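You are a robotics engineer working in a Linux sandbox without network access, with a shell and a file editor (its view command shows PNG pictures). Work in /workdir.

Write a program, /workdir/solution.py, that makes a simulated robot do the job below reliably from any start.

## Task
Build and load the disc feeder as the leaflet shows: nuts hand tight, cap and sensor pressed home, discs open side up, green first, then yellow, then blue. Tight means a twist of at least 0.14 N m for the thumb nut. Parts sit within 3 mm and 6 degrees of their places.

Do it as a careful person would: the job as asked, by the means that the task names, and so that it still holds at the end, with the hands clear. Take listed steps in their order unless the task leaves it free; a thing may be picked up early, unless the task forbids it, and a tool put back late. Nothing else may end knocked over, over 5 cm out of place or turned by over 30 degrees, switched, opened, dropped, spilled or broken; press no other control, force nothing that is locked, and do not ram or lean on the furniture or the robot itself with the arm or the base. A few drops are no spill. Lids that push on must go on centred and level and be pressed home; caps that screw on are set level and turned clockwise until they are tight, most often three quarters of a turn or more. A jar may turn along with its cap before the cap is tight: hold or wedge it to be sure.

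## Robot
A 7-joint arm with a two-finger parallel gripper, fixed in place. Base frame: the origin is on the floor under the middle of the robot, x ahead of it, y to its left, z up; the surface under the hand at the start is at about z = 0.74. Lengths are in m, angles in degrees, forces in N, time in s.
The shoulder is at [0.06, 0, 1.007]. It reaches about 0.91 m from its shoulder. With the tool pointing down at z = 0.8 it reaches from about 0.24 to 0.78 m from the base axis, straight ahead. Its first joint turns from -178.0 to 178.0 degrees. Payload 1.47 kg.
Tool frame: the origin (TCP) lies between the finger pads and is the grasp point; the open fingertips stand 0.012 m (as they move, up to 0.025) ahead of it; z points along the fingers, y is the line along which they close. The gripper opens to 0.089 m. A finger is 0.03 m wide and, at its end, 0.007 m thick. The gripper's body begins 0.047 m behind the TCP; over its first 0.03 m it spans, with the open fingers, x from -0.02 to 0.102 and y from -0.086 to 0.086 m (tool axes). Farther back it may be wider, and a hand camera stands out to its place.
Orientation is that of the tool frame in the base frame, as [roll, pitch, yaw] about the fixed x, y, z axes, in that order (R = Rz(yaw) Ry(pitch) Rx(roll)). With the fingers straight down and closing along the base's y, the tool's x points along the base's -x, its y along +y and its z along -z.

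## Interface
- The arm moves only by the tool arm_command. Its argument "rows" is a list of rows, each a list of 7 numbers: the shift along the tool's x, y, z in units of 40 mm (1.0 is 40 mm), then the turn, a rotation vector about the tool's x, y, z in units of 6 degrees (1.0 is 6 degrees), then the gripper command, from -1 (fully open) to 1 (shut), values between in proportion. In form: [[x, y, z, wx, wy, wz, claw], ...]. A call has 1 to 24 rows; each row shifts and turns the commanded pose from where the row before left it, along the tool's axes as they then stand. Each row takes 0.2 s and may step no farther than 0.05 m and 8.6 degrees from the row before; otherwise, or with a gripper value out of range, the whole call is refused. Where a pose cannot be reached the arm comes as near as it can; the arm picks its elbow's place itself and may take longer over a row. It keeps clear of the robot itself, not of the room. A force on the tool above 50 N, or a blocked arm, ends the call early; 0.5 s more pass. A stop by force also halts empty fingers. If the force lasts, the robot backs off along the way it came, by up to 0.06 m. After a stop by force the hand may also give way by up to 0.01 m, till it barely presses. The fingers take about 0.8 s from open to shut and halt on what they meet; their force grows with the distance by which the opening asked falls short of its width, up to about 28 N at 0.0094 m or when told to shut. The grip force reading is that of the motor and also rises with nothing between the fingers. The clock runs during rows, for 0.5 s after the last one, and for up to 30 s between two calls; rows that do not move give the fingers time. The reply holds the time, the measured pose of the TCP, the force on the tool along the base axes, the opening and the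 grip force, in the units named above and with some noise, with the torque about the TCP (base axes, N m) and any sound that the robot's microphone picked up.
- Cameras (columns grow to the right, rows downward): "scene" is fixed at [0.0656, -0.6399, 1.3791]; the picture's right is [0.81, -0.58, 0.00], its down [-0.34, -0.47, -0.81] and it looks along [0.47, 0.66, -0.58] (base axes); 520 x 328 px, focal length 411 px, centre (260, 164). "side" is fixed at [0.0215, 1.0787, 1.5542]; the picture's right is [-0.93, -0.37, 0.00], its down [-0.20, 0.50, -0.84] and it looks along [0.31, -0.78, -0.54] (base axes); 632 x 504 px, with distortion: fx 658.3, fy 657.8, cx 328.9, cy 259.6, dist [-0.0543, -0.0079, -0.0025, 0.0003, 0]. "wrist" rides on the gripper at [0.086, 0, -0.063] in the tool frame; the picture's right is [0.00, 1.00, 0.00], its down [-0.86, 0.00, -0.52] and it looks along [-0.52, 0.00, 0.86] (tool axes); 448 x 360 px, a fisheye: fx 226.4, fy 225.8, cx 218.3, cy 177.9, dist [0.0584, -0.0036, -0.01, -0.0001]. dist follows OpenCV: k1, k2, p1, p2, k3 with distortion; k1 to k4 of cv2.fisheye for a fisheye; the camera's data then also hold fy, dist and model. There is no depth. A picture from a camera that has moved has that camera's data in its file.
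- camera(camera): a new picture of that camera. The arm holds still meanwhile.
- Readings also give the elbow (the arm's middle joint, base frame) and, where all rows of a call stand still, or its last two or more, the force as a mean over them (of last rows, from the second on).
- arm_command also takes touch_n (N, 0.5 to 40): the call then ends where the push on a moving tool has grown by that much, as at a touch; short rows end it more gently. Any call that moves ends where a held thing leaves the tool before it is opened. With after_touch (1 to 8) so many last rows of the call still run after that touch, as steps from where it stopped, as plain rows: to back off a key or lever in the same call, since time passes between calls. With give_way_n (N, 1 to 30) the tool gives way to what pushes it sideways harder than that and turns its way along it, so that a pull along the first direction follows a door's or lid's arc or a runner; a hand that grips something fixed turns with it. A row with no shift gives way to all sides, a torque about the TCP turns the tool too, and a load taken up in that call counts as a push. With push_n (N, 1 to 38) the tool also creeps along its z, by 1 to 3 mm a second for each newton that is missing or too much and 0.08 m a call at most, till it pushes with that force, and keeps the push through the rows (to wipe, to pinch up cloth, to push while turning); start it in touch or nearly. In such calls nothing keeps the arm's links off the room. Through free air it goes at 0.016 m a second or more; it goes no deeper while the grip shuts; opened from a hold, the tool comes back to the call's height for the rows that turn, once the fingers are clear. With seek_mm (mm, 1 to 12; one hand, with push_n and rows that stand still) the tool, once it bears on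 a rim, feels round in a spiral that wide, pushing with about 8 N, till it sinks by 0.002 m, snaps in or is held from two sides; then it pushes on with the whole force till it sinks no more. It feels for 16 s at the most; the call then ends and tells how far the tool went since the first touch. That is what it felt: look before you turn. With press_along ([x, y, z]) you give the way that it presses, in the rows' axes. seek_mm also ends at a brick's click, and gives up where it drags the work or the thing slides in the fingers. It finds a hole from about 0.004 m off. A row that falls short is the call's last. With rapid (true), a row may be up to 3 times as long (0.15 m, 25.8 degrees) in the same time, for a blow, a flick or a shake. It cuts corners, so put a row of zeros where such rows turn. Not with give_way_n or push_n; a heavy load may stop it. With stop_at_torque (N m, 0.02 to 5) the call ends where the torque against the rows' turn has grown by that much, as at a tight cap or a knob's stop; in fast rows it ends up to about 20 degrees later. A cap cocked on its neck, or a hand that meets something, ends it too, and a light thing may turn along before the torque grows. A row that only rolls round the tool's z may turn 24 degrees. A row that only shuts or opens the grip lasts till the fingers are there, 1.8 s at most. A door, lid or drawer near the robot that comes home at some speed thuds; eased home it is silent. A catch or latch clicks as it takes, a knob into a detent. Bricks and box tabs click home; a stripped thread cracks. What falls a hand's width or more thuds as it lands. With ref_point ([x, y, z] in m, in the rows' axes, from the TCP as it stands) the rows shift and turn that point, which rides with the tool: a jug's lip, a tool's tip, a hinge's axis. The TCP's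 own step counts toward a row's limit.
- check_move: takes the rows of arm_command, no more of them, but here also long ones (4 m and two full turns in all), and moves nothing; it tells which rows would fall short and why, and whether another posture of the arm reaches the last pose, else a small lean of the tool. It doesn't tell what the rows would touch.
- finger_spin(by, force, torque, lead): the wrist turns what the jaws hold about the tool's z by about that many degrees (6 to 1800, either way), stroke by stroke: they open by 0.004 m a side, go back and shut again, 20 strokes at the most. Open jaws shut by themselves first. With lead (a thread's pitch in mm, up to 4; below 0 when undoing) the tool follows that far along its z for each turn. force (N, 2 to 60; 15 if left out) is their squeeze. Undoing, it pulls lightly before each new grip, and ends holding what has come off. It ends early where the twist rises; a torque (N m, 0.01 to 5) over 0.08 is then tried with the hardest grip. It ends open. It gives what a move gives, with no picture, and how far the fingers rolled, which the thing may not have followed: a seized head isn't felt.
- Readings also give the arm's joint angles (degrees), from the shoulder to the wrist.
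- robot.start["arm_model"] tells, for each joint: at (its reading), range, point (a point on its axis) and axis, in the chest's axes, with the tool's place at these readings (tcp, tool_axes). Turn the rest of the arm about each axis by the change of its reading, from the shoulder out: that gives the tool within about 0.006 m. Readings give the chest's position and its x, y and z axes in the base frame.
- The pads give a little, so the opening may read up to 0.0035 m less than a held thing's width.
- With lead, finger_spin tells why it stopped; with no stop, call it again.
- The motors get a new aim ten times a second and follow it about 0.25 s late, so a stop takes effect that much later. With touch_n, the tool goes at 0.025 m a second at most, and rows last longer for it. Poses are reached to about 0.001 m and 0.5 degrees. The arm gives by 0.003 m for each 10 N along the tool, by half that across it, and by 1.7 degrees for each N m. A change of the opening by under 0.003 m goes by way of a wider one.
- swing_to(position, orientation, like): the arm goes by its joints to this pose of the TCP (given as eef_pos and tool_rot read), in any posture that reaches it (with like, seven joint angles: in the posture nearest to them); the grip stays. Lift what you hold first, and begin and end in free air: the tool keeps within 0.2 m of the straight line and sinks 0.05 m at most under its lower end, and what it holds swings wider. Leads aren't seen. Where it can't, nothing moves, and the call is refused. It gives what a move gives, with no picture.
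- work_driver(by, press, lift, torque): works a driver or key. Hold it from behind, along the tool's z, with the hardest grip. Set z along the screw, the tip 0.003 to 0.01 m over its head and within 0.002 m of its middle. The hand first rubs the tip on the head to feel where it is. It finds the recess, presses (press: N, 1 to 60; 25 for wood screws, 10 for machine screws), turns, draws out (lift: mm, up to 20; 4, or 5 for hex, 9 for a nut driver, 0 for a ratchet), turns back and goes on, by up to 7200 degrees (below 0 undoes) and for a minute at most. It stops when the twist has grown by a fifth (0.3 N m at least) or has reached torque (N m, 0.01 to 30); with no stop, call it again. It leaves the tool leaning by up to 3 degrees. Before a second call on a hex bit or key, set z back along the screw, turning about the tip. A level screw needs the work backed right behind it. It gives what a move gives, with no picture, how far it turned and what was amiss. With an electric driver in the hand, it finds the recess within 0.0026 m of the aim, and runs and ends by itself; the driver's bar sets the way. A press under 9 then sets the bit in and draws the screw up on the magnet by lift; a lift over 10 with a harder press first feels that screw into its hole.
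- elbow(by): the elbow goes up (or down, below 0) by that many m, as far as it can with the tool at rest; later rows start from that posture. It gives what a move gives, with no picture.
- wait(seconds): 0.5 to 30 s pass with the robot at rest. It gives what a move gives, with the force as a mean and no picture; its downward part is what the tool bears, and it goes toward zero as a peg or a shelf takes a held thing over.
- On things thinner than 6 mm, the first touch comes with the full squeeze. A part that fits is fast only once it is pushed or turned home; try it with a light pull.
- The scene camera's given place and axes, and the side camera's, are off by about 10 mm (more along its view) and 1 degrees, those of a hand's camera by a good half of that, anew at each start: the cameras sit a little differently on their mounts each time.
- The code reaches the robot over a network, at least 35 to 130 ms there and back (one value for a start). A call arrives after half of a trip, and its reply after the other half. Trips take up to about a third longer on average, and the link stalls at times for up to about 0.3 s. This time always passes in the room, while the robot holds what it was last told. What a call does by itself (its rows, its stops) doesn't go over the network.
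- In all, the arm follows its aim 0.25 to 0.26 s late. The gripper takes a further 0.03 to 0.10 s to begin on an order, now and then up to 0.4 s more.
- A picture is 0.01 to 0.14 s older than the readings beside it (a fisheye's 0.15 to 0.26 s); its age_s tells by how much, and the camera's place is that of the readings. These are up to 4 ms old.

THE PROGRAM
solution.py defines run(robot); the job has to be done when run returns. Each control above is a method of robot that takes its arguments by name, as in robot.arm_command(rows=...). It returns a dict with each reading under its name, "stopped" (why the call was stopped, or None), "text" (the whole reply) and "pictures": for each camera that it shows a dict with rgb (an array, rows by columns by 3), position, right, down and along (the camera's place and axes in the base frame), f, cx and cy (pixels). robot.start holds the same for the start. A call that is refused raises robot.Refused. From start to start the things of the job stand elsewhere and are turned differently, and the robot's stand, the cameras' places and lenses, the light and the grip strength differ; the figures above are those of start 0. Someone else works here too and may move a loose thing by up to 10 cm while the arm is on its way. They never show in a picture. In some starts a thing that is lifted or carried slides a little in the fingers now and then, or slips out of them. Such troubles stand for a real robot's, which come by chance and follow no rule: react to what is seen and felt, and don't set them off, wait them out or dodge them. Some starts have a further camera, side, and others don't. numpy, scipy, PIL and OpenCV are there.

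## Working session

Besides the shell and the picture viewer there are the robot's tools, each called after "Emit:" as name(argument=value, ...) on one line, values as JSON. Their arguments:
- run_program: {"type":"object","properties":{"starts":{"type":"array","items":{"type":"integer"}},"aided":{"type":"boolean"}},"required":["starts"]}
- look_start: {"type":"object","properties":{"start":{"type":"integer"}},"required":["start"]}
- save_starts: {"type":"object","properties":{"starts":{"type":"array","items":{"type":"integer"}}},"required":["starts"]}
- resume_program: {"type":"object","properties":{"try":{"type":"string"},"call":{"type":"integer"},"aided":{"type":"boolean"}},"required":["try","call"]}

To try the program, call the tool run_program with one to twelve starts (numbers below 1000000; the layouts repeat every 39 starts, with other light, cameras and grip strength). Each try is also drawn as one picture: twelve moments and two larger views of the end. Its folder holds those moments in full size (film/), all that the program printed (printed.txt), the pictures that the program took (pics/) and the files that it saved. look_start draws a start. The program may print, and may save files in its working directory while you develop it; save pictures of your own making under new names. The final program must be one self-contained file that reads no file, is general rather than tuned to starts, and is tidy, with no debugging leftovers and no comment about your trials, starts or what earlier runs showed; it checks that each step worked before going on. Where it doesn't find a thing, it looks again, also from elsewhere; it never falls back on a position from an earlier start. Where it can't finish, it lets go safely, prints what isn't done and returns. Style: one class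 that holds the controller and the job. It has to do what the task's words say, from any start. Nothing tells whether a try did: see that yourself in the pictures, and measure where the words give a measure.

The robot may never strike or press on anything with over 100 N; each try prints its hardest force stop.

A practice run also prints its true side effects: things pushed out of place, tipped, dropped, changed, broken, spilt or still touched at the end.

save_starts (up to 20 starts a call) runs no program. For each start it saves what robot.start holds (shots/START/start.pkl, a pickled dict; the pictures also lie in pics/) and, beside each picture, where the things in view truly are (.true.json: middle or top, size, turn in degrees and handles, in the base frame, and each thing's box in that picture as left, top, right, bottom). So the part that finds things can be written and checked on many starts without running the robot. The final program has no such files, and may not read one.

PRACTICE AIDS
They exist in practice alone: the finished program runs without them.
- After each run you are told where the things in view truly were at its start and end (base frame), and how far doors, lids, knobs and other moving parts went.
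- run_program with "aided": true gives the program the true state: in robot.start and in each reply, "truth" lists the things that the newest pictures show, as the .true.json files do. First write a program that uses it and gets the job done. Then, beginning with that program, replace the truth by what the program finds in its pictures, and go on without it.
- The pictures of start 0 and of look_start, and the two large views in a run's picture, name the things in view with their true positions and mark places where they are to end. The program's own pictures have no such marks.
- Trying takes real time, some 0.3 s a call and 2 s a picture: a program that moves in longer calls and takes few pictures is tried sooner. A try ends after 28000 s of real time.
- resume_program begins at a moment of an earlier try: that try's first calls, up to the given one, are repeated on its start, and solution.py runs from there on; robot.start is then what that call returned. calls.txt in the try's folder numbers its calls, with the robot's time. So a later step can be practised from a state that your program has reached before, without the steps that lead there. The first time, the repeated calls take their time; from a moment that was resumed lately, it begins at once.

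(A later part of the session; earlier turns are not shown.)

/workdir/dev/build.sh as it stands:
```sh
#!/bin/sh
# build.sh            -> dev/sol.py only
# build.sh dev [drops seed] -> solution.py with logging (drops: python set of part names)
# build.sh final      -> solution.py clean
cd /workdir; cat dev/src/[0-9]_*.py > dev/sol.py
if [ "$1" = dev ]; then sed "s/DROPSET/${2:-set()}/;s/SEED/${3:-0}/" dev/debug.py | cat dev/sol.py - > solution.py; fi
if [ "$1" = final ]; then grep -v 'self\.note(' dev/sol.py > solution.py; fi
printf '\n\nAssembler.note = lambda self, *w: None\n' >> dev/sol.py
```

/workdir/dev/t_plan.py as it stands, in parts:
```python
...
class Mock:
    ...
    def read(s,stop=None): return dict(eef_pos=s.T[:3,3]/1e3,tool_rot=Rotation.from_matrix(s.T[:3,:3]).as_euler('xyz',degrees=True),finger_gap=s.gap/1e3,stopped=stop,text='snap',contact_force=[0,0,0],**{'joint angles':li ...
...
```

```bash
cd /workdir && cat dev/src/5_plan.py
```

```text
# ---------------------------------------------------------------------------------------------- parts

QUARTER_TURNS = [frame(turn=turn) for turn in Rotation.create_group('O').as_rotvec(degrees=True) if turn.any()]


def kind(model, core, paint, grips, goal, entry, fall=0, period=0, centre_x=0, least=0.2, reversible=False,
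         snaps=False, pinches=None):
    """Describes a part.

    core is the half size of its main body and period the turn after which it fits again (0: round).
    goal is its place on the feeder, fall how far above that it is let go, and entry how far above that
    again it first meets the feeder. The grips (x, yaw, width, height of the fingertips) serve to fit it,
    the pinches (point, axis, width) to stand it upright. Its rests are the directions that may point up
    when it lies flat, and its twins the turns that leave it looking much the same.
    """
    core, middle, axes = np.array(core, float), np.array([centre_x, 0, core[2]]), np.eye(3)
    flats, attitudes, turns = np.r_[axes, -axes], DIRECTIONS, QUARTER_TURNS
    if not period:
        axes = np.array([level(0, 0, 0, yaw)[:3, 0] for yaw in range(0, 180, 15)] + [(0, 0, 1)])
        attitudes = np.array([frame(turn=(0, lean, 0))[:3, 2] for lean in range(0, 91 if reversible else 181, 15)])
        flats = attitudes[::6]
        turns = [frame(turn=turn) for turn in [(180, 0, 0), *90 * axes[:-1:2], *-90 * axes[:-1:2]] if not reversible]
    widths = 2 * np.linalg.norm(axes * core, axis=1)
    rests = np.r_[axes, -axes]
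    heights = np.linalg.norm(rests * core, axis=1)
    footing = np.array([core[np.abs(up) < 0.01].min() if period or abs(up[2]) > 0.5 else core[2] for up in rests])
    return SimpleNamespace(
        model=model, middle=middle, core=core, paint=paint, grips=grips, goal=level(*goal), entry=entry, fall=fall,
        period=period, flats=flats, attitudes=attitudes,
        least=least, reversible=reversible, snaps=snaps, rests=rests, heights=heights,
        tipping=np.degrees(np.arctan2(footing, heights)), steps=1 - (np.abs(rests) if reversible else rests)[:, 2],
        pinches=[(middle, axis, width) for axis, width in zip(axes, widths) if width < 70] if pinches is None else pinches,
        twins=[about(middle, turn) for turn in turns if np.abs(np.linalg.norm(turn[:3, :3] * core, axis=1) - core).max() < 1.5],
        corners=np.r_[spread_over(model.edges[:, :3], 250), model.skin[:80]])


def nut(y):
    return kind(NUT, (11, 11, 6), ((-0.1, 0.04, -0.29), (0.8, 0.12, 0.16)), [(0, 0, 22, 2.5)], (STUD_X, y, 57), 8,
                reversible=True)


def disc(paint, layer):
    return kind(DISC, (20, 20, 12), paint, [(0, 0, 40, 11), (0, 0, 40, 14.5)], (STUD_X, 0, 14 + 24 * layer), 9, 104 - 24 * layer)


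PARTS = {
    'pusher': kind(PUSHER, (33, 21, 12), ((0.45, -0.06, 0.11), (0.25, 0.12, 0.12)), 
                   [(0, 0, 42, 11), (0, 0, 42, 14.5), (15, 0, 42, 12), (-15, 0, 42, 12)], (-1.9, 0, 14), 27, period=360, least=0.28),
    'cylinder': kind(CYLINDER, (35, 12, 12), ((-0.9, -0.11, 0.22), (0.55, 0.2, 0.25)), [(-7.2, 0, 21, 4)],
                     (POST_X + 56.5, 0, 30), 18, period=360, centre_x=-7.2, least=0.13,
                     pinches=[((-7.2, 0, 12), frame(turn=(roll, 0, 0))[:3, 1], 21) for roll in range(0, 180, 10)]),
    'sensor': kind(SENSOR, (16, 10, 17), ((-0.3, 0.52, -0.37), (0.7, 0.25, 0.38)), [(0, 90, 32, 14), (0, 0, 20, 14)],
                   (125.1, 46.17, 14), 8, period=360, snaps=True),
    'bridge': kind(BRIDGE, (29, 63, 8), ((-0.35, -0.42, 0.5), (0.6, 0.22, 0.22)), [(0, 90, 58, 3)],
                   (STUD_X, 0, 41), 24, period=180,
                   pinches=[((0, y, 8), (1, 0, 0), 58) for y in (-30, 0, 30)]
                   + [((0, y, 8), (0, 0, 1), 16) for y in (-45, 45)] + [((0, y, 11), (0, 1, 0), 41) for y in (-42.6, 42.6)]),
    'cap': kind(CAP, (8, 8, 7.3), ((0.1, 0.02, -0.8), (0.6, 0.14, 0.38)), [(6, 0, 16, 3)],
                (POST_X, 0, 46), 10, snaps=True),
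    'first nut': nut(-STUD_Y),
    'second nut': nut(STUD_Y),
    'tube': kind(TUBE, (25, 25, 40), None, [(0, 0, 50, 48)], (STUD_X, 0, 47), 10, least=0.14, reversible=True),
    'green disc': disc(((-0.3, -0.6, -0.22), (0.6, 0.33, 0.27)), 0),
    'yellow disc': disc(((0.08, 0.09, -0.55), (0.6, 0.14, 0.33)), 1),
    'blue disc': disc(((-0.26, -0.35, 0.58), (0.6, 0.25, 0.25)), 2),
}
PAPER = ((0.1, -0.03, 0.13), (0.6, 0.12, 0.13))


def plain_pose(part, pose):
    """The simplest of the poses that a part's symmetry makes equal."""
    if part.reversible and pose[2, 2] < 0:
        pose = pose @ about(part.middle, frame(turn=(180, 0, 0)))
    if not part.period and 3 < lean_of(pose) < 177:
        pose = pose @ level(0, 0, 0, np.degrees(np.arctan2(pose[2, 1], pose[2, 0])))
    return pose


def laid_flat(part, pose, ground):
    """The part turned about its middle onto the nearest of its rests, and set on the ground."""
    rest, middle = np.argmax(part.rests @ pose[2, :3]), apply(pose, part.middle)
    pose = about(middle, righting(pose[:3, :3] @ part.rests[rest])) @ pose
    return raised(pose, ground(middle) + part.heights[rest] - middle[2])


# ------------------------------------------------------------------------------------------------ arm

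SHOULDER = np.array([60, 0, 1007.0])
OPEN = 88.8
JOINT_AXES = np.array([(0, 0, 1), (0, 1, 0)] * 3 + [(0, 0, 1)])
JOINT_POINTS = SHOULDER + [(0, 0, 0), (0, 0, 0), (0, 0, 293), (52.5, 0, 293), (-25, 0, 635.5), (-25, 0, 635.5),
                           (-101, 0, 732.5)]
JOINT_RANGE = (-172, -113, -172, 5, -172, -92, -172), (172, 115, 172, 179, 172, 175, 172)


def hand(position, yaw, tilt=0.0):
    """The tool pointing down with its camera toward yaw, and its fingers tilted that way."""
    return level(*position, yaw) @ frame(turn=(180, 0, 0)) @ frame(turn=(0, tilt, 0))


def azimuth(position):
    return np.degrees(np.arctan2(position[1] - SHOULDER[1], position[0] - SHOULDER[0]))


def radius_of(position):
    return np.hypot(position[0] - SHOULDER[0], position[1] - SHOULDER[1])


def twist_of(tool):
    """The turn of the wrist: 0 with the camera on the side away from the robot."""
    return wrap(np.degrees(np.arctan2(tool[0, 1], -tool[1, 1])) - azimuth(tool[:3, 3]))


def wrist_of(tool):
    twist = np.radians(twist_of(tool))
    return apply(tool, (-76 * np.cos(twist), -76 * np.sin(twist), -247))


def stretch(tool):
    """The distance from the shoulder to the wrist."""
    x, y, z = apply(inverse(tool), SHOULDER)
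    return np.hypot(np.hypot(x, y) - 76, z + 247)


def posture(tool):
    """About the joint angles that reach a pose with the elbow up."""
    wrist = wrist_of(tool)
    span = np.clip(np.linalg.norm(wrist - SHOULDER), 60, 648)
    upper = 79.8 - np.degrees(np.arcsin((wrist - SHOULDER)[2] / span) + np.arccos((span - 34700 / span) / 595.4))
    elbow = 203 - np.degrees(np.arccos((211966 - span ** 2) / 209104))
    tilt = np.degrees(np.arctan2(tool[:3, 2] @ level(0, 0, 0, azimuth(wrist))[:3, 0], -tool[2, 2]))
    return np.array([azimuth(wrist), upper, 0, elbow, 0, 180 - upper - elbow - tilt, -twist_of(tool)])


def forward(angles):
    """The tool's pose at these joint angles, and how it shifts and turns for a degree of each."""
    chain, points, axes = np.eye(4), [], []
    for point, axis, angle in zip(JOINT_POINTS, JOINT_AXES, angles):
        points.append(apply(chain, point))
        axes.append(chain[:3, :3] @ axis)
        chain = chain @ about(point, frame(turn=axis * angle))
    tool = chain @ level(*JOINT_POINTS[-1] + (0, 0, 150), 180)
    return tool, np.c_[np.radians(np.cross(axes, tool[:3, 3] - points)), axes].T


def solve(tool, like, rounds=30):
    """Joint angles near the given ones that bring the tool to a pose, and by how much they miss it."""
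    angles, weights = np.array(like, float), np.array([1, 1, 1, 5, 5, 5])
    for left in range(rounds, -1, -1):
        pose, slope = forward(angles)
        miss, slope = np.r_[(tool - pose)[:3, 3], turn_of(tool @ inverse(pose))] * weights, slope * weights[:, None]
        if not left or np.linalg.norm(miss) < 0.05:
            return angles, np.linalg.norm(miss)
        step = slope.T @ np.linalg.solve(slope @ slope.T + 0.5 * np.eye(6), miss)
        angles = np.clip(angles + step / max(np.abs(step).max() / 20, 1), *JOINT_RANGE)


def in_reach(tool, margin=0):
    """Whether the arm gets there, with the margin neither stretched nor folded."""
    radius, (heading, _, _, elbow, _, wrist, roll) = radius_of(tool[:3, 3]), posture(tool)
    return (stretch(tool) < 646 - margin and elbow < 178 - margin / 3 and wrist > margin - 85
            and radius_of(wrist_of(tool)) > 98 + margin and abs(heading - azimuth(tool[:3, 3])) < 60
            and abs(roll) < np.clip(radius / 2.5, 60, 155) - margin)


def hull(tool, *gaps):
    """Points all over the hand, with the fingers at these openings, and over the end of the forearm."""
    wrist = wrist_of(tool)
    span = np.linalg.norm(wrist - SHOULDER)
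    slope = np.arcsin((SHOULDER - wrist)[2] / span) + np.arccos(min((span + 34400 / span) / 702, 1))
    forearm = level(*wrist, azimuth(wrist)) @ frame(turn=(0, np.degrees(slope), 0))
    return np.vstack([apply(tool, fingers(round(gap)).skin) for gap in gaps]
                     + [apply(tool, PALM.skin), apply(forearm, FOREARM.skin)])


def line(start, end, step):
    """Poses, a row apart, straight from start to end."""
    change = inverse(start) @ end
    count = int(max(np.linalg.norm(change[:3, 3]) / step, np.linalg.norm(turn_of(change)) / 7.5)) + 1
    return [start @ frame(change[:3, 3] * share, turn_of(change) * share)
            for share in np.arange(1, count + 1) / count]


def arc(first, last, pull):
    """A way round the robot's axis between two sets of joint angles, pulled in at its middle.

    Returns poses close together, each with joint angles that are near it.
    """
    ends = np.array([(azimuth(p), radius_of(p), p[2]) for p in (forward(angles)[0][:3, 3] for angles in (first, last))])
    count, way = int(np.abs((last - first) / (1, 1.5, 3, 1.5, 3, 3, 3)).max() + abs(pull) / 4) + 2, []
    for share in np.linspace(0, 1, count):
        heading, radius, z = ends[0] + (ends[1] - ends[0]) * share
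        angles = first + (last - first) * share
        angles[0] += heading - azimuth(forward(angles)[0][:3, 3])
        pose = forward(angles)[0]
        pose[:3, 3] = apply(level(*SHOULDER[:2], 0, heading), (radius - pull * np.sin(np.pi * share), 0, z))
        way.append((pose, angles))
    return way


def bends(track):
    """The fewest of a list of joint angles such that going straight from one to the next keeps near all."""
    spread = (np.array(track) - track[0]) * (9, 9, 5, 7, 4, 4, 2)
    share = np.clip(spread @ spread[-1] / (spread[-1] @ spread[-1] + 1e-9), 0, 1)
    aside = np.linalg.norm(spread - share[:, None] * spread[-1], axis=1)
    worst = aside.argmax()
    return [track[-1]] if aside[worst] < 4 else bends(track[:worst + 1]) + bends(track[worst:])


# ---------------------------------------------------------------------------------------------- grips

RELEASES = np.array([hand((0, 0, 0), 0, tilt) @ frame(turn=(roll, 0, 0))
                     for tilt in np.arange(-35, 61, 2.5) for roll in (0, -15, 15, -30, 30, -40, 40)])


@lru_cache(None)
def hand_depths(width):
    """How far below the TCP the hand reaches in each of the releases, as it lets go of this width."""
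    site = frame((550, 0, 780))
    return np.array([780 - hull(site @ tool, width, width + 10)[:, 2].min() for tool in RELEASES])


def plan_release(part, in_hand, width):
    """How to lean the hand so that the part, let go, comes to rest nearest to upright.

    Returns the cost of that, and the tool's pose over a spot at the origin.
    """
    ups = RELEASES[:, 2, :3]
    nearness = ups @ in_hand[:3, :3] @ part.rests.T
    rest, lean = nearness.argmax(1), np.degrees(np.arccos(np.minimum(nearness.max(1), 1)))
    middle = apply(in_hand, part.middle)
    depth = np.maximum(-(ups @ apply(in_hand, part.corners).T).min(1), hand_depths(round(width)) + 1.5)
    fall = depth + ups @ middle - part.heights[rest]
    cost = (60 * part.steps[rest] + fall + fall ** 2 / 10 + 8 * (lean / part.tipping[rest]) + 5 * np.abs(ups[:, 1])
            + 200 * (lean > 0.7 * part.tipping[rest]) + 2 * np.abs(ups[:, 0]))
    best = cost.argmin()
    return cost[best], frame((*-apply(RELEASES[best], middle)[:2], depth[best])) @ RELEASES[best]


def fitting_grips(part):
    """The grips from above by which a part can be fitted, as (cost, its pose in the hand, width)."""
    return [(4 * rank, inverse(level(0, 0, 0, yaw + turn) @ hand((x, 0, height + fingertip(width)), flip)), width)
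            for rank, (x, yaw, width, height) in enumerate(part.grips) for flip in (0, 180)
            for turn in ((0,) if part.period else range(0, 360 - 180 * (x == 0), 15))]


def righting_grips(part, place, floor):
    """Grips on a part as it lies, as (cost, its pose in the hand, width), the most useful first."""
    grips, weight = [], apply(place, part.middle)
    for (point, axis, width), side in product(part.pinches, (1, -1)):
        x, y, z = side * place[:3, :3] @ axis
        if abs(z) > 0.6:
            continue
        point = apply(place, point)
        across = level(*point, np.degrees(np.arctan2(-x, y))) @ frame(turn=(np.degrees(np.arcsin(z)), 0, 0))
        for tilt, shift in product((-32, -20, -10, 0, 10, 20, 28, 36, 44, 52, 60), (0, -5, 5, -10, 10)):
            leaning = across @ hand((0, 0, 0), 0, tilt)
            tips = apply(leaning, [(shift + a, b * (width / 2 + 10), 0) for a in (-15, 15) for b in (-1, 1)])
            deepest = min((tips[:, 2].min() - floor - 1.3) / -leaning[2, 2], 14)
            for depth in np.arange(deepest, 0.5, -4):
                tool = leaning @ frame((shift, 0, depth - fingertip(width)))
                if in_reach(tool, 6):
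                    in_hand = inverse(tool) @ place
                    insecurity = 1.2 * max(10 - depth, 0) + abs(shift) / 3 + np.hypot(*(point - weight)[:2]) / 3
                    strain = abs(tilt) / 15 + abs(twist_of(tool)) / 30 + 12 * abs(z)
                    grips.append((plan_release(part, in_hand, width)[0] + insecurity + strain, in_hand, width))
    return sorted(grips, key=lambda grip: grip[0])


def way_in(part, in_hand, width):
    """How far back along its fingers the hand must be for their tips to clear the part."""
    points = apply(in_hand, part.corners)
    return fingertip(width) - points[np.abs(points[:, 0]) < 40, 2].min() + 10
```

```bash
cd /workdir && sed -n 1,330p dev/src/6_job.py
```

```text
# ------------------------------------------------------------------------------------------------ job

class Assembler:
    """Controls the arm and does the job.

    A LookupError tells of a mishap after which a step is tried again. A RuntimeError ends the job.
    """

    def __init__(self, robot):
        self.robot = robot
        self.reading = robot.start
        self.aim = self.tool  # the commanded pose
        self.opening = OPEN  # the commanded opening
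        self.mount = MOUNT  # the hand camera's pose on the tool
        self.feeder = None
        self.bench_colour = None
        self.leaflet = []  # as (model, pose), like the furniture
        self.furniture = []
        self.places = {}  # the pose of each part
        self.left = list(PARTS)  # the parts still to be fitted; the first is in work
        self.views = []  # close views of the part in work as it now lies
        self.misses = []  # tool poses at which a grip on it has failed
        self.held, self.in_hand, self.width = None, None, None

    # The state of things

    @property
    def tool(self):
        turn = Rotation.from_euler('xyz', self.reading['tool_rot'], degrees=True).as_rotvec(degrees=True)
        return frame(1000 * np.array(self.reading['eef_pos']), turn)

    @property
    def gap(self):
        return 1000 * self.reading['finger_gap']

    @property
    def bench(self):
        return self.feeder[2, 3]

    def loose_parts(self):
        """The parts that lie about, as (model, pose)."""
        return [(PARTS[name].model, pose) for name, pose in self.places.items() if name in self.left[1:]]

    def things(self, but=None, leaflet=True):
        """What stands on the bench, as (model, pose)."""
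        parts = [(PARTS[name].model, pose) for name, pose in self.places.items() if name not in (but, self.held)]
        return self.furniture + parts + (self.leaflet if leaflet else [])

    def ground(self, but):
        """A function that gives the height of what a part would lie on."""
        return skyline(self.things(but, leaflet=False), self.bench)

    def is_sunk(self, name, pose):
        """Whether a part at this pose would reach into the bench or into another thing."""
        points = apply(pose, PARTS[name].corners)
        return min(points[:, 2].min() - self.bench, clearance(points, self.things(but=name), 0)) < -4

    # Moving

    def move(self, poses, **options):
        """Sends the tool through the poses, a row each. Only a move by feel may stop early."""
        claw = float(np.clip(1 - 2 * self.opening / OPEN, -1, 1))
        for first in range(0, len(poses), 24):
            batch = [self.aim] + poses[first:first + 24]
            steps = [inverse(a) @ b for a, b in zip(batch, batch[1:])]
            rows = [np.r_[step[:3, 3] / 40, turn_of(step) / 6, claw].round(6).tolist() for step in steps]
            self.reading = self.robot.arm_command(rows=rows, **options)
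            error = inverse(self.tool) @ batch[-1]
            early = self.reading['stopped'] or np.linalg.norm(np.r_[error[:3, 3], 2 * turn_of(error)]) > 10
            self.aim = self.tool if early or 'push_n' in options else batch[-1]
            if early and not options:
                raise LookupError(self.reading['stopped'] or 'the arm fell short')
            if early:
                return

    def set_fingers(self, opening):
        self.opening = min(opening, OPEN)
        self.move([self.aim] * 2)

    def swing(self, pose, like=None):
        """Goes to a pose by the joints, which is more exact than going by rows."""
        like = self.reading['joint angles'] if like is None else like.tolist()
        angles = Rotation.from_matrix(pose[:3, :3]).as_euler('xyz', degrees=True)
        try:
            self.reading = self.robot.swing_to(position=(pose[:3, 3] / 1000).tolist(), orientation=angles.tolist(),
                                               like=like)
        except self.robot.Refused:
            return self.move(line(self.aim, pose, 10))
        self.aim = self.tool if self.reading['stopped'] else pose
        if self.reading['stopped'] or np.linalg.norm(self.reading['contact_force']) > 6:
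            raise LookupError(self.reading['stopped'] or 'the hand touched something')

    def press(self, rows, **options):
        """Pushes straight down with the tool otherwise at rest."""
        self.move([self.aim] * rows, press_along=(-self.aim[2, :3]).tolist(), **options)

    def travel(self, end, lowest=0):
        """Goes to a pose over and round everything, no higher than need be or than lowest asks."""
        first, last = solve(self.aim, self.reading['joint angles'])[0], solve(end, posture(end))[0]
        cargo = apply(self.in_hand, PARTS[self.held].corners) if self.held else np.zeros((0, 3))
        near = skyline(self.things(leaflet=False), self.bench + lowest, 18)
        astray = skyline(self.loose_parts(), self.bench, 110)  # Loose parts may have been moved.
        skylines = (lambda points: np.maximum(near(points), astray(points) - 5), near,
                    skyline(self.things(), self.bench + lowest, 18))
        for top_near, pull in product(skylines, (0, 50, -50, 100, -100, 170, 250)):
            poses, likes = zip(*arc(first, last, pull))
            clouds = [np.vstack([hull(pose, self.gap), apply(pose, cargo)]) for pose in poses]
            along = np.cumsum([0] + [distance(a, b) + 1 for a, b in zip(poses, poses[1:])])
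            own = np.array([pose[2, 3] for pose in poses])
            heights = own + [(top_near(cloud) - cloud[:, 2]).max() + (24 if self.held else 12) for cloud in clouds]
            floor = np.r_[own[0], own[1:-1] * (not self.held), own[-1]]
            lifts = (np.maximum(heights, floor) - 0.7 * np.abs(along[:, None] - along)).max(1) - own
            needed = min(clearance(clouds[k], self.leaflet, 12) for k in (0, -1)) - 2
            if all(clearance(cloud + (0, 0, lift), self.leaflet, 12) > needed for cloud, lift in zip(clouds, lifts)):
                way = [(raised(pose, lift), like) for pose, lift, like in zip(poses, lifts, likes)]
                way = ([(pose, first) for pose in line(self.aim, way[0][0], 12)] + way
                       + [(pose, last) for pose in line(way[-1][0], end, 12)])
                track, misses = zip(*(solve(pose, like, 5) for pose, like in way))
                if max(misses) < 8:
                    for angles in bends([first, *track, last])[:-1]:
                        self.swing(forward(angles)[0], angles)
                    return self.swing(end, last)
        raise LookupError('there is no clear way for the hand')

    # Looking

    def look(self):
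        self.reading = self.robot.wait(seconds=0.5)
        view = make_view(self.robot.camera(camera='wrist')['pictures']['wrist'], self.tool, self.gap)
        view.pose = view.tool @ self.mount
        return view

    def hover(self, tool, lowest):
        """Opens the empty hand and takes it as near to a pose as reach and room allow, elbow up."""
        outward = level(0, 0, 0, azimuth(tool[:3, 3]))[:3, 0]
        for shift, lift in sorted(product(range(-450, 300, 15), range(0, 240, 20)), key=lambda way: np.hypot(*way)):
            pose = frame(outward * shift + (0, 0, lift)) @ tool
            if in_reach(pose, 5) and clearance(hull(pose, self.gap, OPEN), self.things(), 13) > 12:
                if solve(pose, posture(pose))[1] < 0.5:
                    self.travel(pose, lowest)
                    return self.set_fingers(OPEN) if self.opening < OPEN else None
        raise RuntimeError('there is no room for the hand')

    def look_at(self, point, twist, tilt, away):
        """A view with the point in its middle and so far away."""
        self.hover(hand(point, azimuth(point) + twist, tilt) @ frame(-apply(MOUNT, (0, 0, away))), 150)
        return self.look()

    def look_from(self, eye, tilt):
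        self.hover(hand(eye, azimuth(eye), tilt) @ frame(-MOUNT[:3, 3]), 150)
        return self.look()

    def survey(self):
        """Views of the whole work place."""
        return [self.look_from(apply(self.feeder, (x, y, 390)), tilt)
                for side, y, tilt in ((1, 30, 8), (-1, 120, 36)) for x in side * np.arange(-360, 361, 180)]

    def find_feeder(self):
        """Finds the feeder and calibrates the hand camera on it. Returns a survey."""
        views = [make_view(picture, self.tool if name == 'wrist' else None, self.gap)
                 for name, picture in self.robot.start['pictures'].items()]
        self.move(line(self.aim, raised(self.aim, max(1090 - self.aim[2, 3], 0)), 30))
        for tilt in (20, 40, None):
            self.feeder = max((search(FEEDER, 17, [view], level(350, 0, 740), (450, 650), np.arange(0, 360, 3),
                                      cell=3.5)[0] for view in views), key=lambda sighting: sighting[0])[1]
            views = self.survey()
            if self.calibrate(views):
                return views
            if tilt:
                views = [self.look_from(apply(level(*SHOULDER, angle), (450, 0, 160)), tilt) for angle in range(-90, 91, 30)]
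        raise RuntimeError('the feeder was not found')

    def calibrate(self, views):
        feeder = calibrate(views, self.feeder)
        if feeder is not None:
            self.feeder, self.mount = feeder, inverse(views[0].tool) @ views[0].pose
        return feeder is not None

    def find_furniture(self, views):
        feet = search(LEAFLET_FOOT, 2, views, self.feeder @ level(0, 230, 0), (280, 180), np.arange(-36, 37, 2),
                      painter(self.bench_colour, PAPER), cell=3, count=5)
        found = max((fit(LEAFLET, foot @ level(0, 96.5, 0), views, (20, 10, 0.1, 0.1, 0.1, 2), reaches=(8, 5, 3, 2))
                     for _, foot in feet), key=lambda result: result.support)
        self.note('leaflet', found.support, (inverse(self.feeder) @ found.pose)[:3, 3])
        self.leaflet = [(LEAFLET, found.pose)] if found.support > 0.3 else []
        self.furniture = [(FEEDER, self.feeder)]
        for model, count in ((DEEP_TRAY, 1), (TRAY, 3)):
            for score, pose in search(model, model.high[2], views, self.feeder, (620, 240), np.arange(-90, 90, 2.5),
                                      screens=self.leaflet, cell=4, count=count):
                if score > 0.77 and all(distance(pose, other) > 150 for _, other in self.furniture):
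                    self.furniture.append((model, fit(model, pose, views, (5, 5, 0.1, 0.1, 0.1, 2), reaches=(4, 3)).pose))

    def explore(self):
        """Finds the feeder, the furniture and the parts."""
        views = self.find_feeder()
        ring = [(x, y, 0) for x in range(-200, 201, 8) for y in range(-130, 131, 8) if abs(x) > 170 or abs(y) > 95]
        self.bench_colour = np.median(np.vstack([colours(view, apply(self.feeder, ring)) for view in views]), axis=0)
        self.find_furniture(views)
        close = [self.look_at(apply(self.feeder, (x, -20, 20)), twist, tilt, 235)
                 for x, twist, tilt in ((0, -90, 0), (-40, 0, 20), (50, 0, -5), (0, 90, 0))]
        if not self.calibrate(views + close):
            raise RuntimeError('the feeder could not be measured')
        self.find_furniture(views)
        for name in sorted(PARTS, key=lambda name: PARTS[name].reversible):
            for pose in self.spot_upright(name, views):
                self.places[name] = pose

    def spot_upright(self, name, views):
        """Searches a survey for a part that stands upright. Returns a list with its pose, or an empty one."""
        part, others, ground, found = PARTS[name], self.things(but=name), self.ground(name), []
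        top = 14 if part.model is CYLINDER else 2 * part.core[2]
        for score, pose in search(part.model, top, views, self.feeder @ level(0, 30, 2), (540, 340),
                                  np.arange(0, part.period or 1, 4), painter(self.bench_colour, part.paint),
                                  self.leaflet, count=4):
            pose = raised(pose, ground(pose[:3, 3]) - pose[2, 3])
            if score > 0.28 and pose[2, 3] < self.bench + 15 and clearance(apply(pose, [(0, 0, 9)]), others, 4) > 3:
                best = max((fit(part.model, pose @ level(0, 0, 0, turn), views, (3, 3, 0.5, 0.1, 0.1, 3), others,
                                reaches=(3, 2, 1.5)) for turn in ((-2, 0, 2) if part.period else (0,))),
                           key=lambda result: result.support)
                found.append((score * best.support, best.pose))
        self.note('spot', name, np.array([rating for rating, _ in found]))
        rating, pose = max(found, key=lambda result: result[0], default=(0, None))
        return [pose] if rating > part.least else []

    def credit(self, name, pose, views):
        """How far the colours in the views speak for a part at this pose."""
        part, others = PARTS[name], self.things(but=name)
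        colour = likeness(part.model, pose, views, painter(self.bench_colour, part.paint), others)
        return np.sqrt(colour) * (not self.is_sunk(name, pose))

    def spot_fallen(self, name, views, centres):
        """Searches tiles for a part that lies any way up. Returns poses, the likeliest first."""
        part, others, paint = PARTS[name], self.things(but=name), painter(self.bench_colour, PARTS[name].paint)
        rummage = rummager(part.model, part.middle, views, paint, self.ground(name), others)
        tiles = sorted(((rummage(centre, part.flats, 2) + [(0, None)], centre) for centre in centres),
                       key=lambda tile: -tile[0][0][0])
        sightings = [sighting for found, _ in tiles[:8] for sighting in found[:-1]]
        sightings += [sighting for _, centre in tiles[:4] for sighting in rummage(centre, part.attitudes, 4)]
        results = [fit(part.model, pose, views, (4, 4, 4, 8, 8, 8), others, (5, 3, 2, 1.5), frame(apply(pose, part.middle)))
                   for _, pose in sightings]
        return [found.pose for found in sorted(results, key=lambda found: -found.merit * self.credit(name, found.pose, views))]

    def search_near(self, name, pose):
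        """Looks from all sides for a part near a pose. Notes its place and tells whether it did."""
        model, middle = PARTS[name].model, np.r_[pose[:2, 3], self.bench + 20]
        views = [self.look_at(middle, twist, tilt, 260) for twist, tilt in ((-120, 0), (0, 0), (0, 35), (120, 0))]
        tiles = [middle[:2] + TILE * np.array(step) for step in product(range(-2, 3), repeat=2)]
        results = [self.settle(name, guess, views) for guess in self.spot_fallen(name, views, tiles)[:3]]
        self.note('fallen', name, [(round(f.support, 2), round(f.merit / len(model.edges), 2), round(self.credit(name, f.pose, views), 2), apply(f.pose, PARTS[name].middle).round(), round(lean_of(f.pose))) for f in results])
        for found in sorted(results, key=lambda found: -found.merit * self.credit(name, found.pose, views))[:1]:
            if found.support > 0.42 and found.merit > 0.055 * len(model.edges) and self.credit(name, found.pose, views) > 0.25:
                self.places[name], self.views = found.pose, views
                return True
        return False

    def find(self, name):
        """Searches for a part that isn't where it was: first near there, then all over the bench."""
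        if name in self.places and self.search_near(name, self.places.pop(name)):
            return
        views, tried = self.survey(), []
        tiles = [self.feeder[:2, 3] + TILE * np.array(step) for step in product(range(-11, 12), repeat=2)]
        tiles = [centre for centre in tiles if (np.abs(apply(inverse(self.feeder), (*centre, 0))[:2] - (0, 50)) < (560, 350)).all()]
        for guess in self.spot_upright(name, views) + self.spot_fallen(name, views, tiles):
            if len(tried) < 4 and all(distance(guess, other) > 80 for other in tried):
                tried.append(guess)
                if self.search_near(name, guess):
                    return
        raise RuntimeError(f'the {name} was not found')

    def settle(self, name, guess, views):
        """The best fit of a part near a guess, flat on the ground if that fits and the right way round."""
        part, others, ground = PARTS[name], self.things(but=name), self.ground(name)

        def lay(start):
            flat, free = (fit(part.model, pose, views, slack, others, (5, 3, 2, 1.5), frame(apply(pose, part.middle)))
                          for pose, slack in ((laid_flat(part, start, ground), (4, 4, 0.3, 0.1, 0.1, 5)),
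                                              (start, (4, 4, 3, 4, 4, 5))))
            propped = np.ptp(ground(apply(free.pose, part.corners))) > 2 or abs(lean_of(free.pose) - lean_of(flat.pose)) > 11
            found = free if free.support > flat.support + (0.07 if propped else 0.2) else flat
            found.merit *= blot_factor(part.model, found.pose, views, others) * (not self.is_sunk(name, found.pose))
            return found

        def shuffle(start, step):
            shifts = step * np.array([(0, 0, 0), (1, 1, 0), (1, -1, 0), (-1, 1, 0), (-1, -1, 0)])
            return max((lay(frame(shift) @ start) for shift in shifts), key=lambda found: found.merit)

        best = shuffle(plain_pose(part, shuffle(guess, 5).pose), 1.5)
        rivals = sorted((lay(best.pose @ twin) for twin in part.twins), key=lambda found: -found.merit)
        rival = max((shuffle(found.pose, 2) for found in rivals[:3]), key=lambda found: found.merit, default=best)
        self.note('settle', name, best.support, best.merit, 'rival', rival.support, rival.merit, 'lean', lean_of(best.pose), lean_of(rival.pose), (best.pose - guess)[:3, 3])
        best = rival if rival.merit > best.merit + (0.25 if part.model.blots else 0.05) * abs(best.merit) else best
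        best.pose = plain_pose(part, best.pose)
        return best

    def inspect(self, name):
        """Looks at a loose part from where the hand is, and corrects its place."""
        model = PARTS[name].model
        self.views.append(self.look())
        pose = self.settle(name, self.places[name], self.views).pose
        newest = fit(model, pose, self.views[-1:], np.full(6, 0.01), self.things(but=name), reaches=(1.5,))
        self.note('newest', newest.support)
        if newest.support < 0.33:
            raise LookupError(f'the {name} is not where it was')
        self.places[name] = pose

    def is_home(self, name):
        """Looks whether a part sits in its place on the feeder."""
        part, goal = PARTS[name], self.feeder @ PARTS[name].goal
        least, depth = (0.5, 5) if part.model is DISC else (0.35, 3)
        for twist in (None, -70, 70):
            if part.model is DISC:
                view = self.look_from(apply(self.places['tube'], (0, 0, 185)), 10)
            else:
                view = self.look() if twist is None else self.look_at(apply(goal, part.middle), twist, 0, 200)
            found = fit(part.model, goal, [view], (0.5, 0.5, 3, 1, 1, 1), self.things(but=name))
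            error = np.r_[(inverse(goal) @ found.pose)[:3, 3], lean_of(found.pose)]
            self.note('home', name, found.support, error)
            if found.support > least and (np.abs(error) < (2, 2, depth, 4)).all():
                self.places[name] = goal
                return True
        return False

    # Planning

    def rate(self, name, pose, in_hand, width, spares):
        """How well the hand fits round a part at a pose, and by how much it best opens there.

        Returns None where it doesn't fit or can't get.
        """
```

```bash
cd /workdir && sed -n 331,640p dev/src/6_job.py; cat dev/debug.py; cat dev/sum.sh
```

```text
        part, others, tool = PARTS[name], self.things(but=name), pose @ inverse(in_hand)
        back = tool @ frame((0, 0, -way_in(part, in_hand, width)))
        if not (in_reach(tool) and in_reach(back) and in_reach(raised(tool, 70))):
            return None
        options = []
        for spare in spares:
            gap = min(width + spare, OPEN)
            points, opened = hull(tool, width, gap), hull(tool, gap)
            if points[:, 2].min() > self.bench + 1 and clearance(np.r_[points, hull(back, gap)], others, 2) > 1:
                room = min(clearance(opened, [(part.model, pose)], 9), clearance(points + (0, 0, 7), others, 9))
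                options += [(room + spare / 50, spare)] if room > 1.5 else []
        if not options:
            return None
        room, spare = max(options)
        angles, miss = solve(tool, posture(tool))
        if miss > 0.5:
            return None
        doubt = sum(np.linalg.norm(tool[:3, 3] - miss[:3, 3]) < 9 and tool[:3, 1:3].ravel() @ miss[:3, 1:3].ravel() > 1.93
                    for miss in self.misses)
        return room - np.abs(angles[2::2]) @ (1, 0.5, 0.5) / 15 - max(stretch(tool) - 620, 0) / 10 - 8 * doubt, spare

    def plan_grip(self, name):
        """Chooses a grip on a loose part: its pose in the hand, the width and the spare opening."""
        part, place, spares = PARTS[name], self.places[name], (7, 12, 20)
        floor = min(self.ground(name)(apply(place, part.middle)), apply(place, part.corners)[:, 2].min() + 0.5)
        for fitting in (True, False) if lean_of(place) < 20 else (False,):
            best, choice = -np.inf, None
            for cost, in_hand, width in fitting_grips(part) if fitting else righting_grips(part, place, floor):
                rating = self.rate(name, place, in_hand, width, spares) if 20 - cost > best else None
                if rating and 2 * rating[0] - cost > best:
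                    if not fitting or self.plan_goal(name, in_hand, width) is not None:
                        best, choice = 2 * rating[0] - cost, (in_hand, width, rating[1])
            if choice:
                return choice
        raise RuntimeError(f'the hand has no room to grip the {name}')

    def plan_goal(self, name, in_hand, width):
        """The pose in which to let a part go on the feeder with this grip, or None if there is none."""
        part, options = PARTS[name], []
        for turn in range(0, 360, part.period or 15):
            goal = self.feeder @ raised(part.goal, part.fall) @ level(0, 0, 0, turn)
            tool = goal @ inverse(in_hand)
            if abs(tool[2, 1]) < 0.35 and -0.5 < tool[2, 0] < 0.7 and tool[2, 2] < 0:
                rating = self.rate(name, goal, in_hand, width, (9,))
                options += [(rating[0], goal)] if rating else []
        return max(options, key=lambda option: option[0], default=(0, None))[1]

    def plan_parking(self, name):
        """The tool's pose for setting the held part down where it can be gripped again."""
        part, others = PARTS[name], self.things()
        release, options = plan_release(part, self.in_hand, self.width)[1], []
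        height_at, *skylines = (skyline(others, self.bench, margin) for margin in (0, 9, 21, 36))
        for spot in apply(self.feeder, list(product(range(-420, 421, 20), range(-160, 201, 20), [0]))):
            spot[2] = height_at(spot)
            for twist in (0, -35, 35, -70, 70) if 270 < radius_of(spot) < 660 and spot[2] < self.bench + 6 else ():
                tool = level(*spot, azimuth(spot) + twist) @ release
                footprint = apply(tool @ self.in_hand, part.corners)
                room = sum(top_near(footprint).max() < spot[2] + 2.5 for top_near in skylines)
                if room and in_reach(tool, 8) and in_reach(raised(tool, 70), 8):
                    options.append((8 * room + 8 * (spot[2] > self.bench + 2) - distance(tool, self.aim) / 30
                                    - abs(twist) / 7 - abs(radius_of(spot) - 500) / 25, tool))
        for _, tool in sorted(options, key=lambda option: -option[0]):
            if (clearance(hull(raised(tool, 7), self.width, min(self.width + 14, OPEN)), others, 8) > 7
                    and solve(tool, posture(tool))[1] < 0.5):
                return tool
        raise RuntimeError(f'there is no room to set the {name} down')

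    # Handling

    def approach(self, name):
        """Takes the hand to a loose part, looking at it on the way. Returns the grip, as plan_grip does."""
        part = PARTS[name]
        in_hand, width, spare = self.plan_grip(name)
        tool = self.places[name] @ inverse(in_hand)
        if part.model is SENSOR and lean_of(self.places[name]) < 20 and tool[2, 2] < -0.99:
            tool = min((self.places[name] @ inverse(grip) for _, grip, _ in fitting_grips(part)[:2]),
                       key=lambda facing: abs(twist_of(facing)))
        self.hover(tool @ frame((0, 0, -way_in(part, in_hand, width) - 45)), 95)
        self.inspect(name)
        for _ in range(3):
            in_hand, width, spare = self.plan_grip(name)
            self.note('grip', in_hand[:3, 3], turn_of(in_hand), width, spare, 'twist', twist_of(self.places[name] @ inverse(in_hand)), 'lean', 180 - lean_of(self.places[name] @ inverse(in_hand)))
            before = self.places[name]
            self.misses.append(before @ inverse(in_hand))
            self.set_fingers(width + spare)
            self.travel(self.misses[-1] @ frame((0, 0, -way_in(part, in_hand, width))))
            self.inspect(name)
            if not part.period:
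                self.places[name] = self.places[name] @ level(0, 0, 0, yaw_of(inverse(self.places[name]) @ before))
            if np.abs(apply(self.places[name], part.corners) - apply(before, part.corners)).max() < 6:
                return in_hand, width, spare
            self.note('replan')
            self.misses.pop()
        raise LookupError(f'the {name} lies otherwise than it seemed')

    def pick(self, name):
        """Grips a loose part, measures it in the fingers and lifts it."""
        in_hand, width, spare = self.approach(name)
        part, place = PARTS[name], self.places[name]
        tool, back = place @ inverse(in_hand), frame((0, 0, -way_in(part, in_hand, width)))
        self.swing(tool @ back)
        self.move(line(self.aim, tool, 8), touch_n=6)
        if np.linalg.norm((self.tool - tool)[:3, 3]) > 3.5:
            self.move(line(self.aim, tool @ back, 10))
            raise LookupError(f'the fingers met something on the way to the {name}')
        self.set_fingers(width - 12)
        if abs(self.gap - width) > 3.5:
            self.set_fingers(width + spare)
            self.move(line(self.aim, tool @ back, 10))
            raise LookupError(f'the fingers missed the {name}')
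        self.held, self.width, self.views = name, self.gap, []
        self.in_hand = frame((inverse(self.tool) @ place)[:3, 3] * (1, 0, 1) + in_hand[:3, 3] * (0, 1, 0), turn_of(in_hand))
        view = self.look()
        found = fit(part.model, view.tool @ self.in_hand, [view], (1.5, 0.5, 0.05, 0.1, 0.1, 0.3), self.things(),
                    (3, 1.5, 1.5), self.pads())
        self.note('gripped', found.support, (inverse(view.tool) @ found.pose - self.in_hand)[:3, 3], (self.tool - tool)[:3, 3])
        self.in_hand = inverse(view.tool) @ found.pose
        self.move(line(self.aim, raised(self.aim, 12), 4), touch_n=14)
        if self.reading['stopped']:
            self.release(name, spare)
            raise LookupError(f'the {name} did not come up')
        self.misses.pop()

    def pads(self):
        """An upright frame where the fingers touch the held part, with y the way they close."""
        points, tip = apply(self.in_hand, PARTS[self.held].corners), fingertip(self.width)
        touching = points[(np.abs(points[:, 0]) < 16) & (points[:, 2] < tip) & (np.abs(points[:, 1]) > self.width / 2 - 2)]
        centre = touching.mean(0) if len(touching) else (0, 0, tip - 7)
        return level(*apply(self.tool, centre), azimuth(self.tool[:3, 3]) + twist_of(self.tool))

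    def check_hold(self):
        """Measures how the held part now lies in the fingers. Returns how far it has slid, or None if unseen."""
        view, part, others, pads = self.look(), PARTS[self.held], self.things(), self.pads()
        if abs(self.gap - self.width) > 4:
            raise LookupError(f'the {self.held} has left the fingers')
        rolls = (0, -12, 12) if part.model is CYLINDER else (0,)

        def best_of(turns, slack):
            starts = [pads @ frame((0, 0, -down), turn) @ inverse(pads) @ view.tool @ self.in_hand
                      for down in (0, 3, 6, 9) for turn in turns]
            return max((fit(part.model, start, [view], slack, others, (5, 3, 1.5, 1.5), pads) for start in starts),
                       key=lambda found: found.support)

        steady = best_of([(0, 0, 0)], (0.05, 0.1, 3, 0.05, 0.05, 0.05))
        turned = best_of([(roll, pitch, 0) for roll in rolls for pitch in (0, -7, 7, -14, 14)],
                         (0.2, 0.2, 3, max(rolls) + 0.2, 5, max(rolls) / 4 + 0.2))
        found = turned if turned.support > steady.support + 0.06 else steady
        for f in (steady, turned): self.note('hold', f.support, (inverse(view.tool) @ f.pose - self.in_hand)[:3, 3], turn_of(inverse(view.tool) @ f.pose @ inverse(self.in_hand)), '<' if f is found else '')
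        if found.support < 0.3:
            return None
        before, self.in_hand = self.in_hand, inverse(view.tool) @ found.pose
        return np.abs(apply(self.in_hand, part.corners) - apply(before, part.corners)).max()

    def release(self, name, spare):
        """Opens the fingers and draws them back."""
        self.places[name], back = self.tool @ self.in_hand, way_in(PARTS[name], self.in_hand, self.width)
        self.held = None
        self.set_fingers(self.width + spare)
        self.move(line(self.aim, self.aim @ frame((0, 0, -back)), 10))

    def park(self, name):
        """Sets the held part down, as near to upright as the hand can turn it."""
        tool = self.plan_parking(name)
        self.travel(raised(tool, 18))
        if (self.check_hold() or 0) > 1:
            tool = self.plan_parking(name)
            self.travel(raised(tool, 18))
        self.note('park', tool[:3, 3], 'lean', 180 - lean_of(tool), 'part lean', lean_of(tool @ self.in_hand))
        self.move(line(self.aim, raised(tool, -1), 4), touch_n=3)
        self.release(name, 14)
        self.places[name] = plain_pose(PARTS[name], laid_flat(PARTS[name], self.places[name], self.ground(name)))

    def bring(self, name):
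        """Carries the held part to just over its seat. Returns its goal, or None if the grip won't do."""
        entry = PARTS[name].entry
        for height in (15, 3, 3, 3, 3):
            goal = self.plan_goal(name, self.in_hand, self.width)
            if goal is None:
                return None
            tool = raised(goal, entry + height) @ inverse(self.in_hand)
            if height > 3 or np.linalg.norm(turn_of(inverse(self.aim) @ tool)) > 20:
                self.travel(raised(tool, 15 - height))
            if height == 3:
                self.swing(tool)
            slid = self.check_hold()
            if slid is None:
                return None
            if height == 3 and slid < 1:
                return goal
        return None

    def seat(self, name, goal):
        """Feeds the held part onto its seat by feel. Returns whether it got there."""
        part = PARTS[name]

        def height():
            return (self.tool @ self.in_hand - goal)[2, 3] - (5.6 if part.model is NUT else 0)

        if part.model is DISC:
            self.move(line(self.aim, goal @ inverse(self.in_hand), 4), touch_n=4)
        else:
            self.press(6 + part.entry // 2, push_n=6)
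        snapped = 'snap' in self.reading['text']
        self.note('seat', (self.in_hand - inverse(self.tool) @ goal)[:3, 3] * (1, 1, -1), snapped)
        if abs(self.gap - self.width) < 4 and (height() > 1.5 or part.snaps and not snapped):
            self.press(6, push_n=25 if part.snaps else 8, seek_mm=3)
            snapped = 'snap' in self.reading['text']
            self.note('seek', (self.in_hand - inverse(self.tool) @ goal)[:3, 3] * (1, 1, -1), snapped)
        if abs(self.gap - self.width) > 4:
            raise LookupError(f'the {name} has left the fingers')
        return snapped if part.snaps else height() < 1.5

    def tighten(self, name):
        """Screws down a nut that sits on its stud. Returns whether it came tight."""
        stud = apply(self.feeder @ PARTS[name].goal, (0, 0, 3 + fingertip(22)))
        self.set_fingers(32)
        self.travel(hand(stud + (0, 0, 25), azimuth(stud)))
        for height in (6, 3, 1, 0, 0, 0):
            self.swing(hand(stud + (0, 0, height), azimuth(stud) + twist_of(self.aim)))
            self.reading = self.robot.finger_spin(by=1440, force=25, torque=0.2, lead=1.0)
            self.aim, self.opening = self.tool, self.gap
            self.note('spun', self.tool[:3, 3] - stud, self.reading['text'].split('\n')[-1][:200])
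            if self.reading['stopped']:
                break
        tight = 'twist' in (self.reading['stopped'] or '')
        self.move(line(self.aim, raised(self.aim, 30), 10))
        return tight

    def put(self, name):
        """Fits the held part and lets it go. Returns False if it has to be gripped anew."""
        for _ in range(2):
            goal = self.bring(name)
            if goal is None:
                break
            if self.seat(name, goal):
                self.release(name, 9)
                return True
            self.move(line(self.aim, raised(goal, PARTS[name].entry + 15) @ inverse(self.in_hand), 8))
        return False

    def recover(self, name):
        """Takes stock after a mishap."""
        self.reading = self.robot.wait(seconds=0.5)
        self.aim = self.tool
        if self.held and abs(self.gap - self.width) > 4:
            self.places[name], self.held = self.tool @ self.in_hand, None
        self.move(line(self.aim, raised(self.aim, 12), 6), touch_n=15)

    def install(self, name):
        """Gets a part into its place, wherever it lies and whatever befalls it on the way."""
        part, lost = PARTS[name], name not in self.places
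        fast = not (part.snaps or part.model is NUT)
        self.views, self.misses, trouble = [], [], False
        for _ in range(16):
            try:
                if trouble:
                    self.recover(name)
                    lost, trouble = not self.held, False
                if lost:
                    over_seat = name in self.places and distance(self.places[name], self.feeder @ part.goal) < 25
                    if fast and over_seat and self.is_home(name):
                        return
                    self.find(name)
                    lost = False
                if not self.held:
                    self.pick(name)
                if not self.put(name):
                    self.park(name)
                    continue
                fast = part.model is not NUT or self.tighten(name)
                self.opening = OPEN
                self.move(line(self.aim, raised(self.aim, 25), 12))
                if fast and self.is_home(name):
                    return
                lost = True
            except LookupError as mishap:
                print(f'{name}: {mishap}')
                self.note('MISHAP', name, mishap)
                trouble = True
        raise RuntimeError(f'the {name} could not be fitted')

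    def withdraw(self):
        """Sets down what is still held, and takes the hand clear."""
        try:
            if self.held:
                self.park(self.held)
        except (LookupError, RuntimeError):
            if abs(self.gap - self.width) < 4:
                self.move(line(self.aim, raised(self.aim, self.bench - self.aim[2, 3]), 8), touch_n=3)
            self.set_fingers(self.width + 14)
        self.move(line(self.aim, raised(self.aim, 70), 20), touch_n=15)

    def work(self):
        try:
            self.explore()
            while self.left:
                self.install(self.left[0])
                self.left.pop(0)
        except (LookupError, RuntimeError) as trouble:
            print(f'Stopped: {trouble}. Not fitted: {", ".join(self.left)}.')
        else:
            print('The feeder is built and loaded.')
        self.withdraw()


def run(robot):
    Assembler(robot).work()

# ---- dev tail
import pickle as _pk, time as _time, traceback as _tb, sys as _sys
np.set_printoptions(precision=2, suppress=True, linewidth=260)
_V = []; _LOG = open('log.txt', 'w')
_DROPS = DROPSET
def _log(*w):
    print(*[('%.2f' % x if isinstance(x, (float, np.floating)) else x) for x in w], file=_LOG, flush=True)
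def _note(self, *w): _log('  #', *[str(x).replace('np.float64', '').replace('np.float32', '').replace('array', '') if isinstance(x, list) else x for x in w])
Assembler.note = _note
def _dev(M, like, q1):
    return 'dev %.0f' % np.abs(np.array(like) - q1).max()
def _wrap_robot(robot):
    class R:
        Refused = robot.Refused; start = robot.start; n = 0; truth = None; q = np.array(robot.start['joint angles'])
        def __getattr__(s, k):
            f = getattr(robot, k)
            def g(**a):
                R.n += 1; who = _sys._getframe(1); chain = []
                while who and len(chain) < 3:
                    if who.f_code.co_name not in ('move', 'swing', '<listcomp>', '_travel2', '_install2'): chain.append(who.f_code.co_name)
                    who = who.f_back
                try: r = f(**a)
                except robot.Refused as e: _log(R.n, k, 'REFUSED', e); raise
                if k == 'camera': R.truth = r.get('truth')
                if k not in ('camera', 'wait', 'check_move'):
                    q = np.array(r['joint angles']); dev = _dev(None, a['like'], q) if k == 'swing_to' else ''; R.q = q
                    _log(R.n, '<'.join(chain), len(a.get('rows', [])) or '', {x: y for x, y in a.items() if x not in ('rows', 'position', 'orientation', 'like', 'press_along')} or '',
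                         np.round(np.array(r['eef_pos']) * 1e3, 1), 'F', np.array(r['contact_force']), 'gap %.1f' % (r['finger_gap'] * 1e3), 'J', np.round(r['joint angles']).astype(int), ('STOP ' + r['stopped']) if r['stopped'] else '',
                         'SHORT' if 'out of reach' in r['text'] else '', dev, *[l for l in r['text'].split('\n') if 'sound' in l.lower() or 'heard' in l.lower()])
                return r
            return g
    return R()
_look = Assembler.look
def _look2(self):
    v = _look(self); v.number = len(_V); who = _sys._getframe(1); chain = []
    while who and len(chain) < 3:
        if who.f_code.co_name != '<listcomp>': chain.append(who.f_code.co_name)
        who = who.f_back
    _V.append(dict(view=v, who=chain[0], chain=chain, held=self.held, in_hand=self.in_hand, width=self.width, places=dict(self.places), feeder=self.feeder, bench=self.bench_colour, name=getattr(self, '_name', None),
                   furniture=[([k for k, m in globals().items() if m is a and k.isupper()][0], p) for a, p in self.furniture + self.leaflet], truth=self.robot.truth))
    _log('  view', v.number, '<'.join(chain)); return v
Assembler.look = _look2
_install = Assembler.install
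def _install2(self, name):
    self._name = name; _log('== install', name, 'cpu %.0f' % _time.process_time())
    if not _DROPS: return _install(self, name)
    try: _install(self, name)
    except RuntimeError as e:
        _log('FATAL', name, e); print('FATAL', name, e)
        if self.held: self.withdraw(); self.held = None
        if name in ('bridge', 'tube', 'pusher'): raise
Assembler.install = _install2
_travel = Assembler.travel
_RNG = None
def _travel2(self, end, lowest=0):
    global _RNG
    if _RNG is None: _RNG = np.random.default_rng(int(abs(self.robot.start['eef_pos'][0]) * 1e4 + abs(self.robot.start['contact_force'][0]) * 1e3) + SEED)
    if self.held not in _DROPS: return _travel(self, end, lowest)
    _DROPS.remove(self.held); start = self.aim; way = end[:3, 3] - start[:3, 3]; share = _RNG.uniform(0.1, 1.0); swing = self.swing
    def cut(pose, like=None):
        a, b = [(p[:3, 3] - start[:3, 3])[:2] @ way[:2] / (way[:2] @ way[:2] + 1e-6) for p in (self.aim, pose)]
        if b < share and pose is not end: return swing(pose, like)
        del self.swing
        q0 = np.array(self.reading['joint angles']); q = q0 + (like - q0) * np.clip((share - a) / (b - a + 1e-6), 0, 1); swing(forward(q)[0], q)
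        o = self.opening; _log('  # FORCED DROP', self.held, 'height', (self.tool @ self.in_hand)[2, 3] - self.bench, (inverse(self.feeder) @ self.tool)[:3, 3])
        self.opening = min(self.width + 8, OPEN); d = _RNG.normal(size=3) * (1, 1, 0); d *= 12 / np.linalg.norm(d)
        self.move([frame(d * k) @ self.aim for k in (1, 2, 3)]); self.move([self.aim] * 2); self.set_fingers(o)
        raise LookupError('forced drop')
    self.swing = cut
    return _travel(self, end, lowest)
Assembler.travel = _travel2
_run = run
def run(robot):
    t = _time.process_time()
    try: _run(_wrap_robot(robot))
    except Exception: _log(_tb.format_exc()); print(_tb.format_exc()[-600:])
    finally:
        for r in _V: r['view'] = SimpleNamespace(**dict(vars(r['view']), image=np.clip(r['view'].image + .5, 0, 255).astype(np.uint8)))
        _pk.dump(_V, open('views.pkl', 'wb')); _log('cpu', _time.process_time() - t)
#!/bin/sh
# short account of runs: sum.sh 013
for d in /workdir/runs/$1*; do echo "== $(basename $d) $(tail -1 $d/log.txt) calls $(grep -c '^[0-9]' $d/log.txt) maxdev $(grep -o 'dev [0-9]*' $d/log.txt | cut -d' ' -f2 | sort -n | tail -3 | tr '\n' ' ') seeks $(grep -c '# seek' $d/log.txt)"; grep "STOP\|REFUSED\|Error\|MISHAP\|FATAL\|FORCED\|SHORT\|# park\|# fallen\|heard: [^s]" $d/log.txt | grep -v "rose to the torque\|it sank and bears" | sed 's/; the commanded.*//;s/ F \[[^]]*\]//;s/ J \[[^]]*\]//;s/  */ /g' | cut -c1-${2:-170} | head -${3:-14}; done
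```

```bash
cd /workdir && dev/build.sh dev && python -c "import ast;ast.parse(open('solution.py').read())" && cp -r dev/src dev/src_021 && ls runs | tail -5
```

```text
020_start12
020_start27
020_start34
020_start37
020_start9
```

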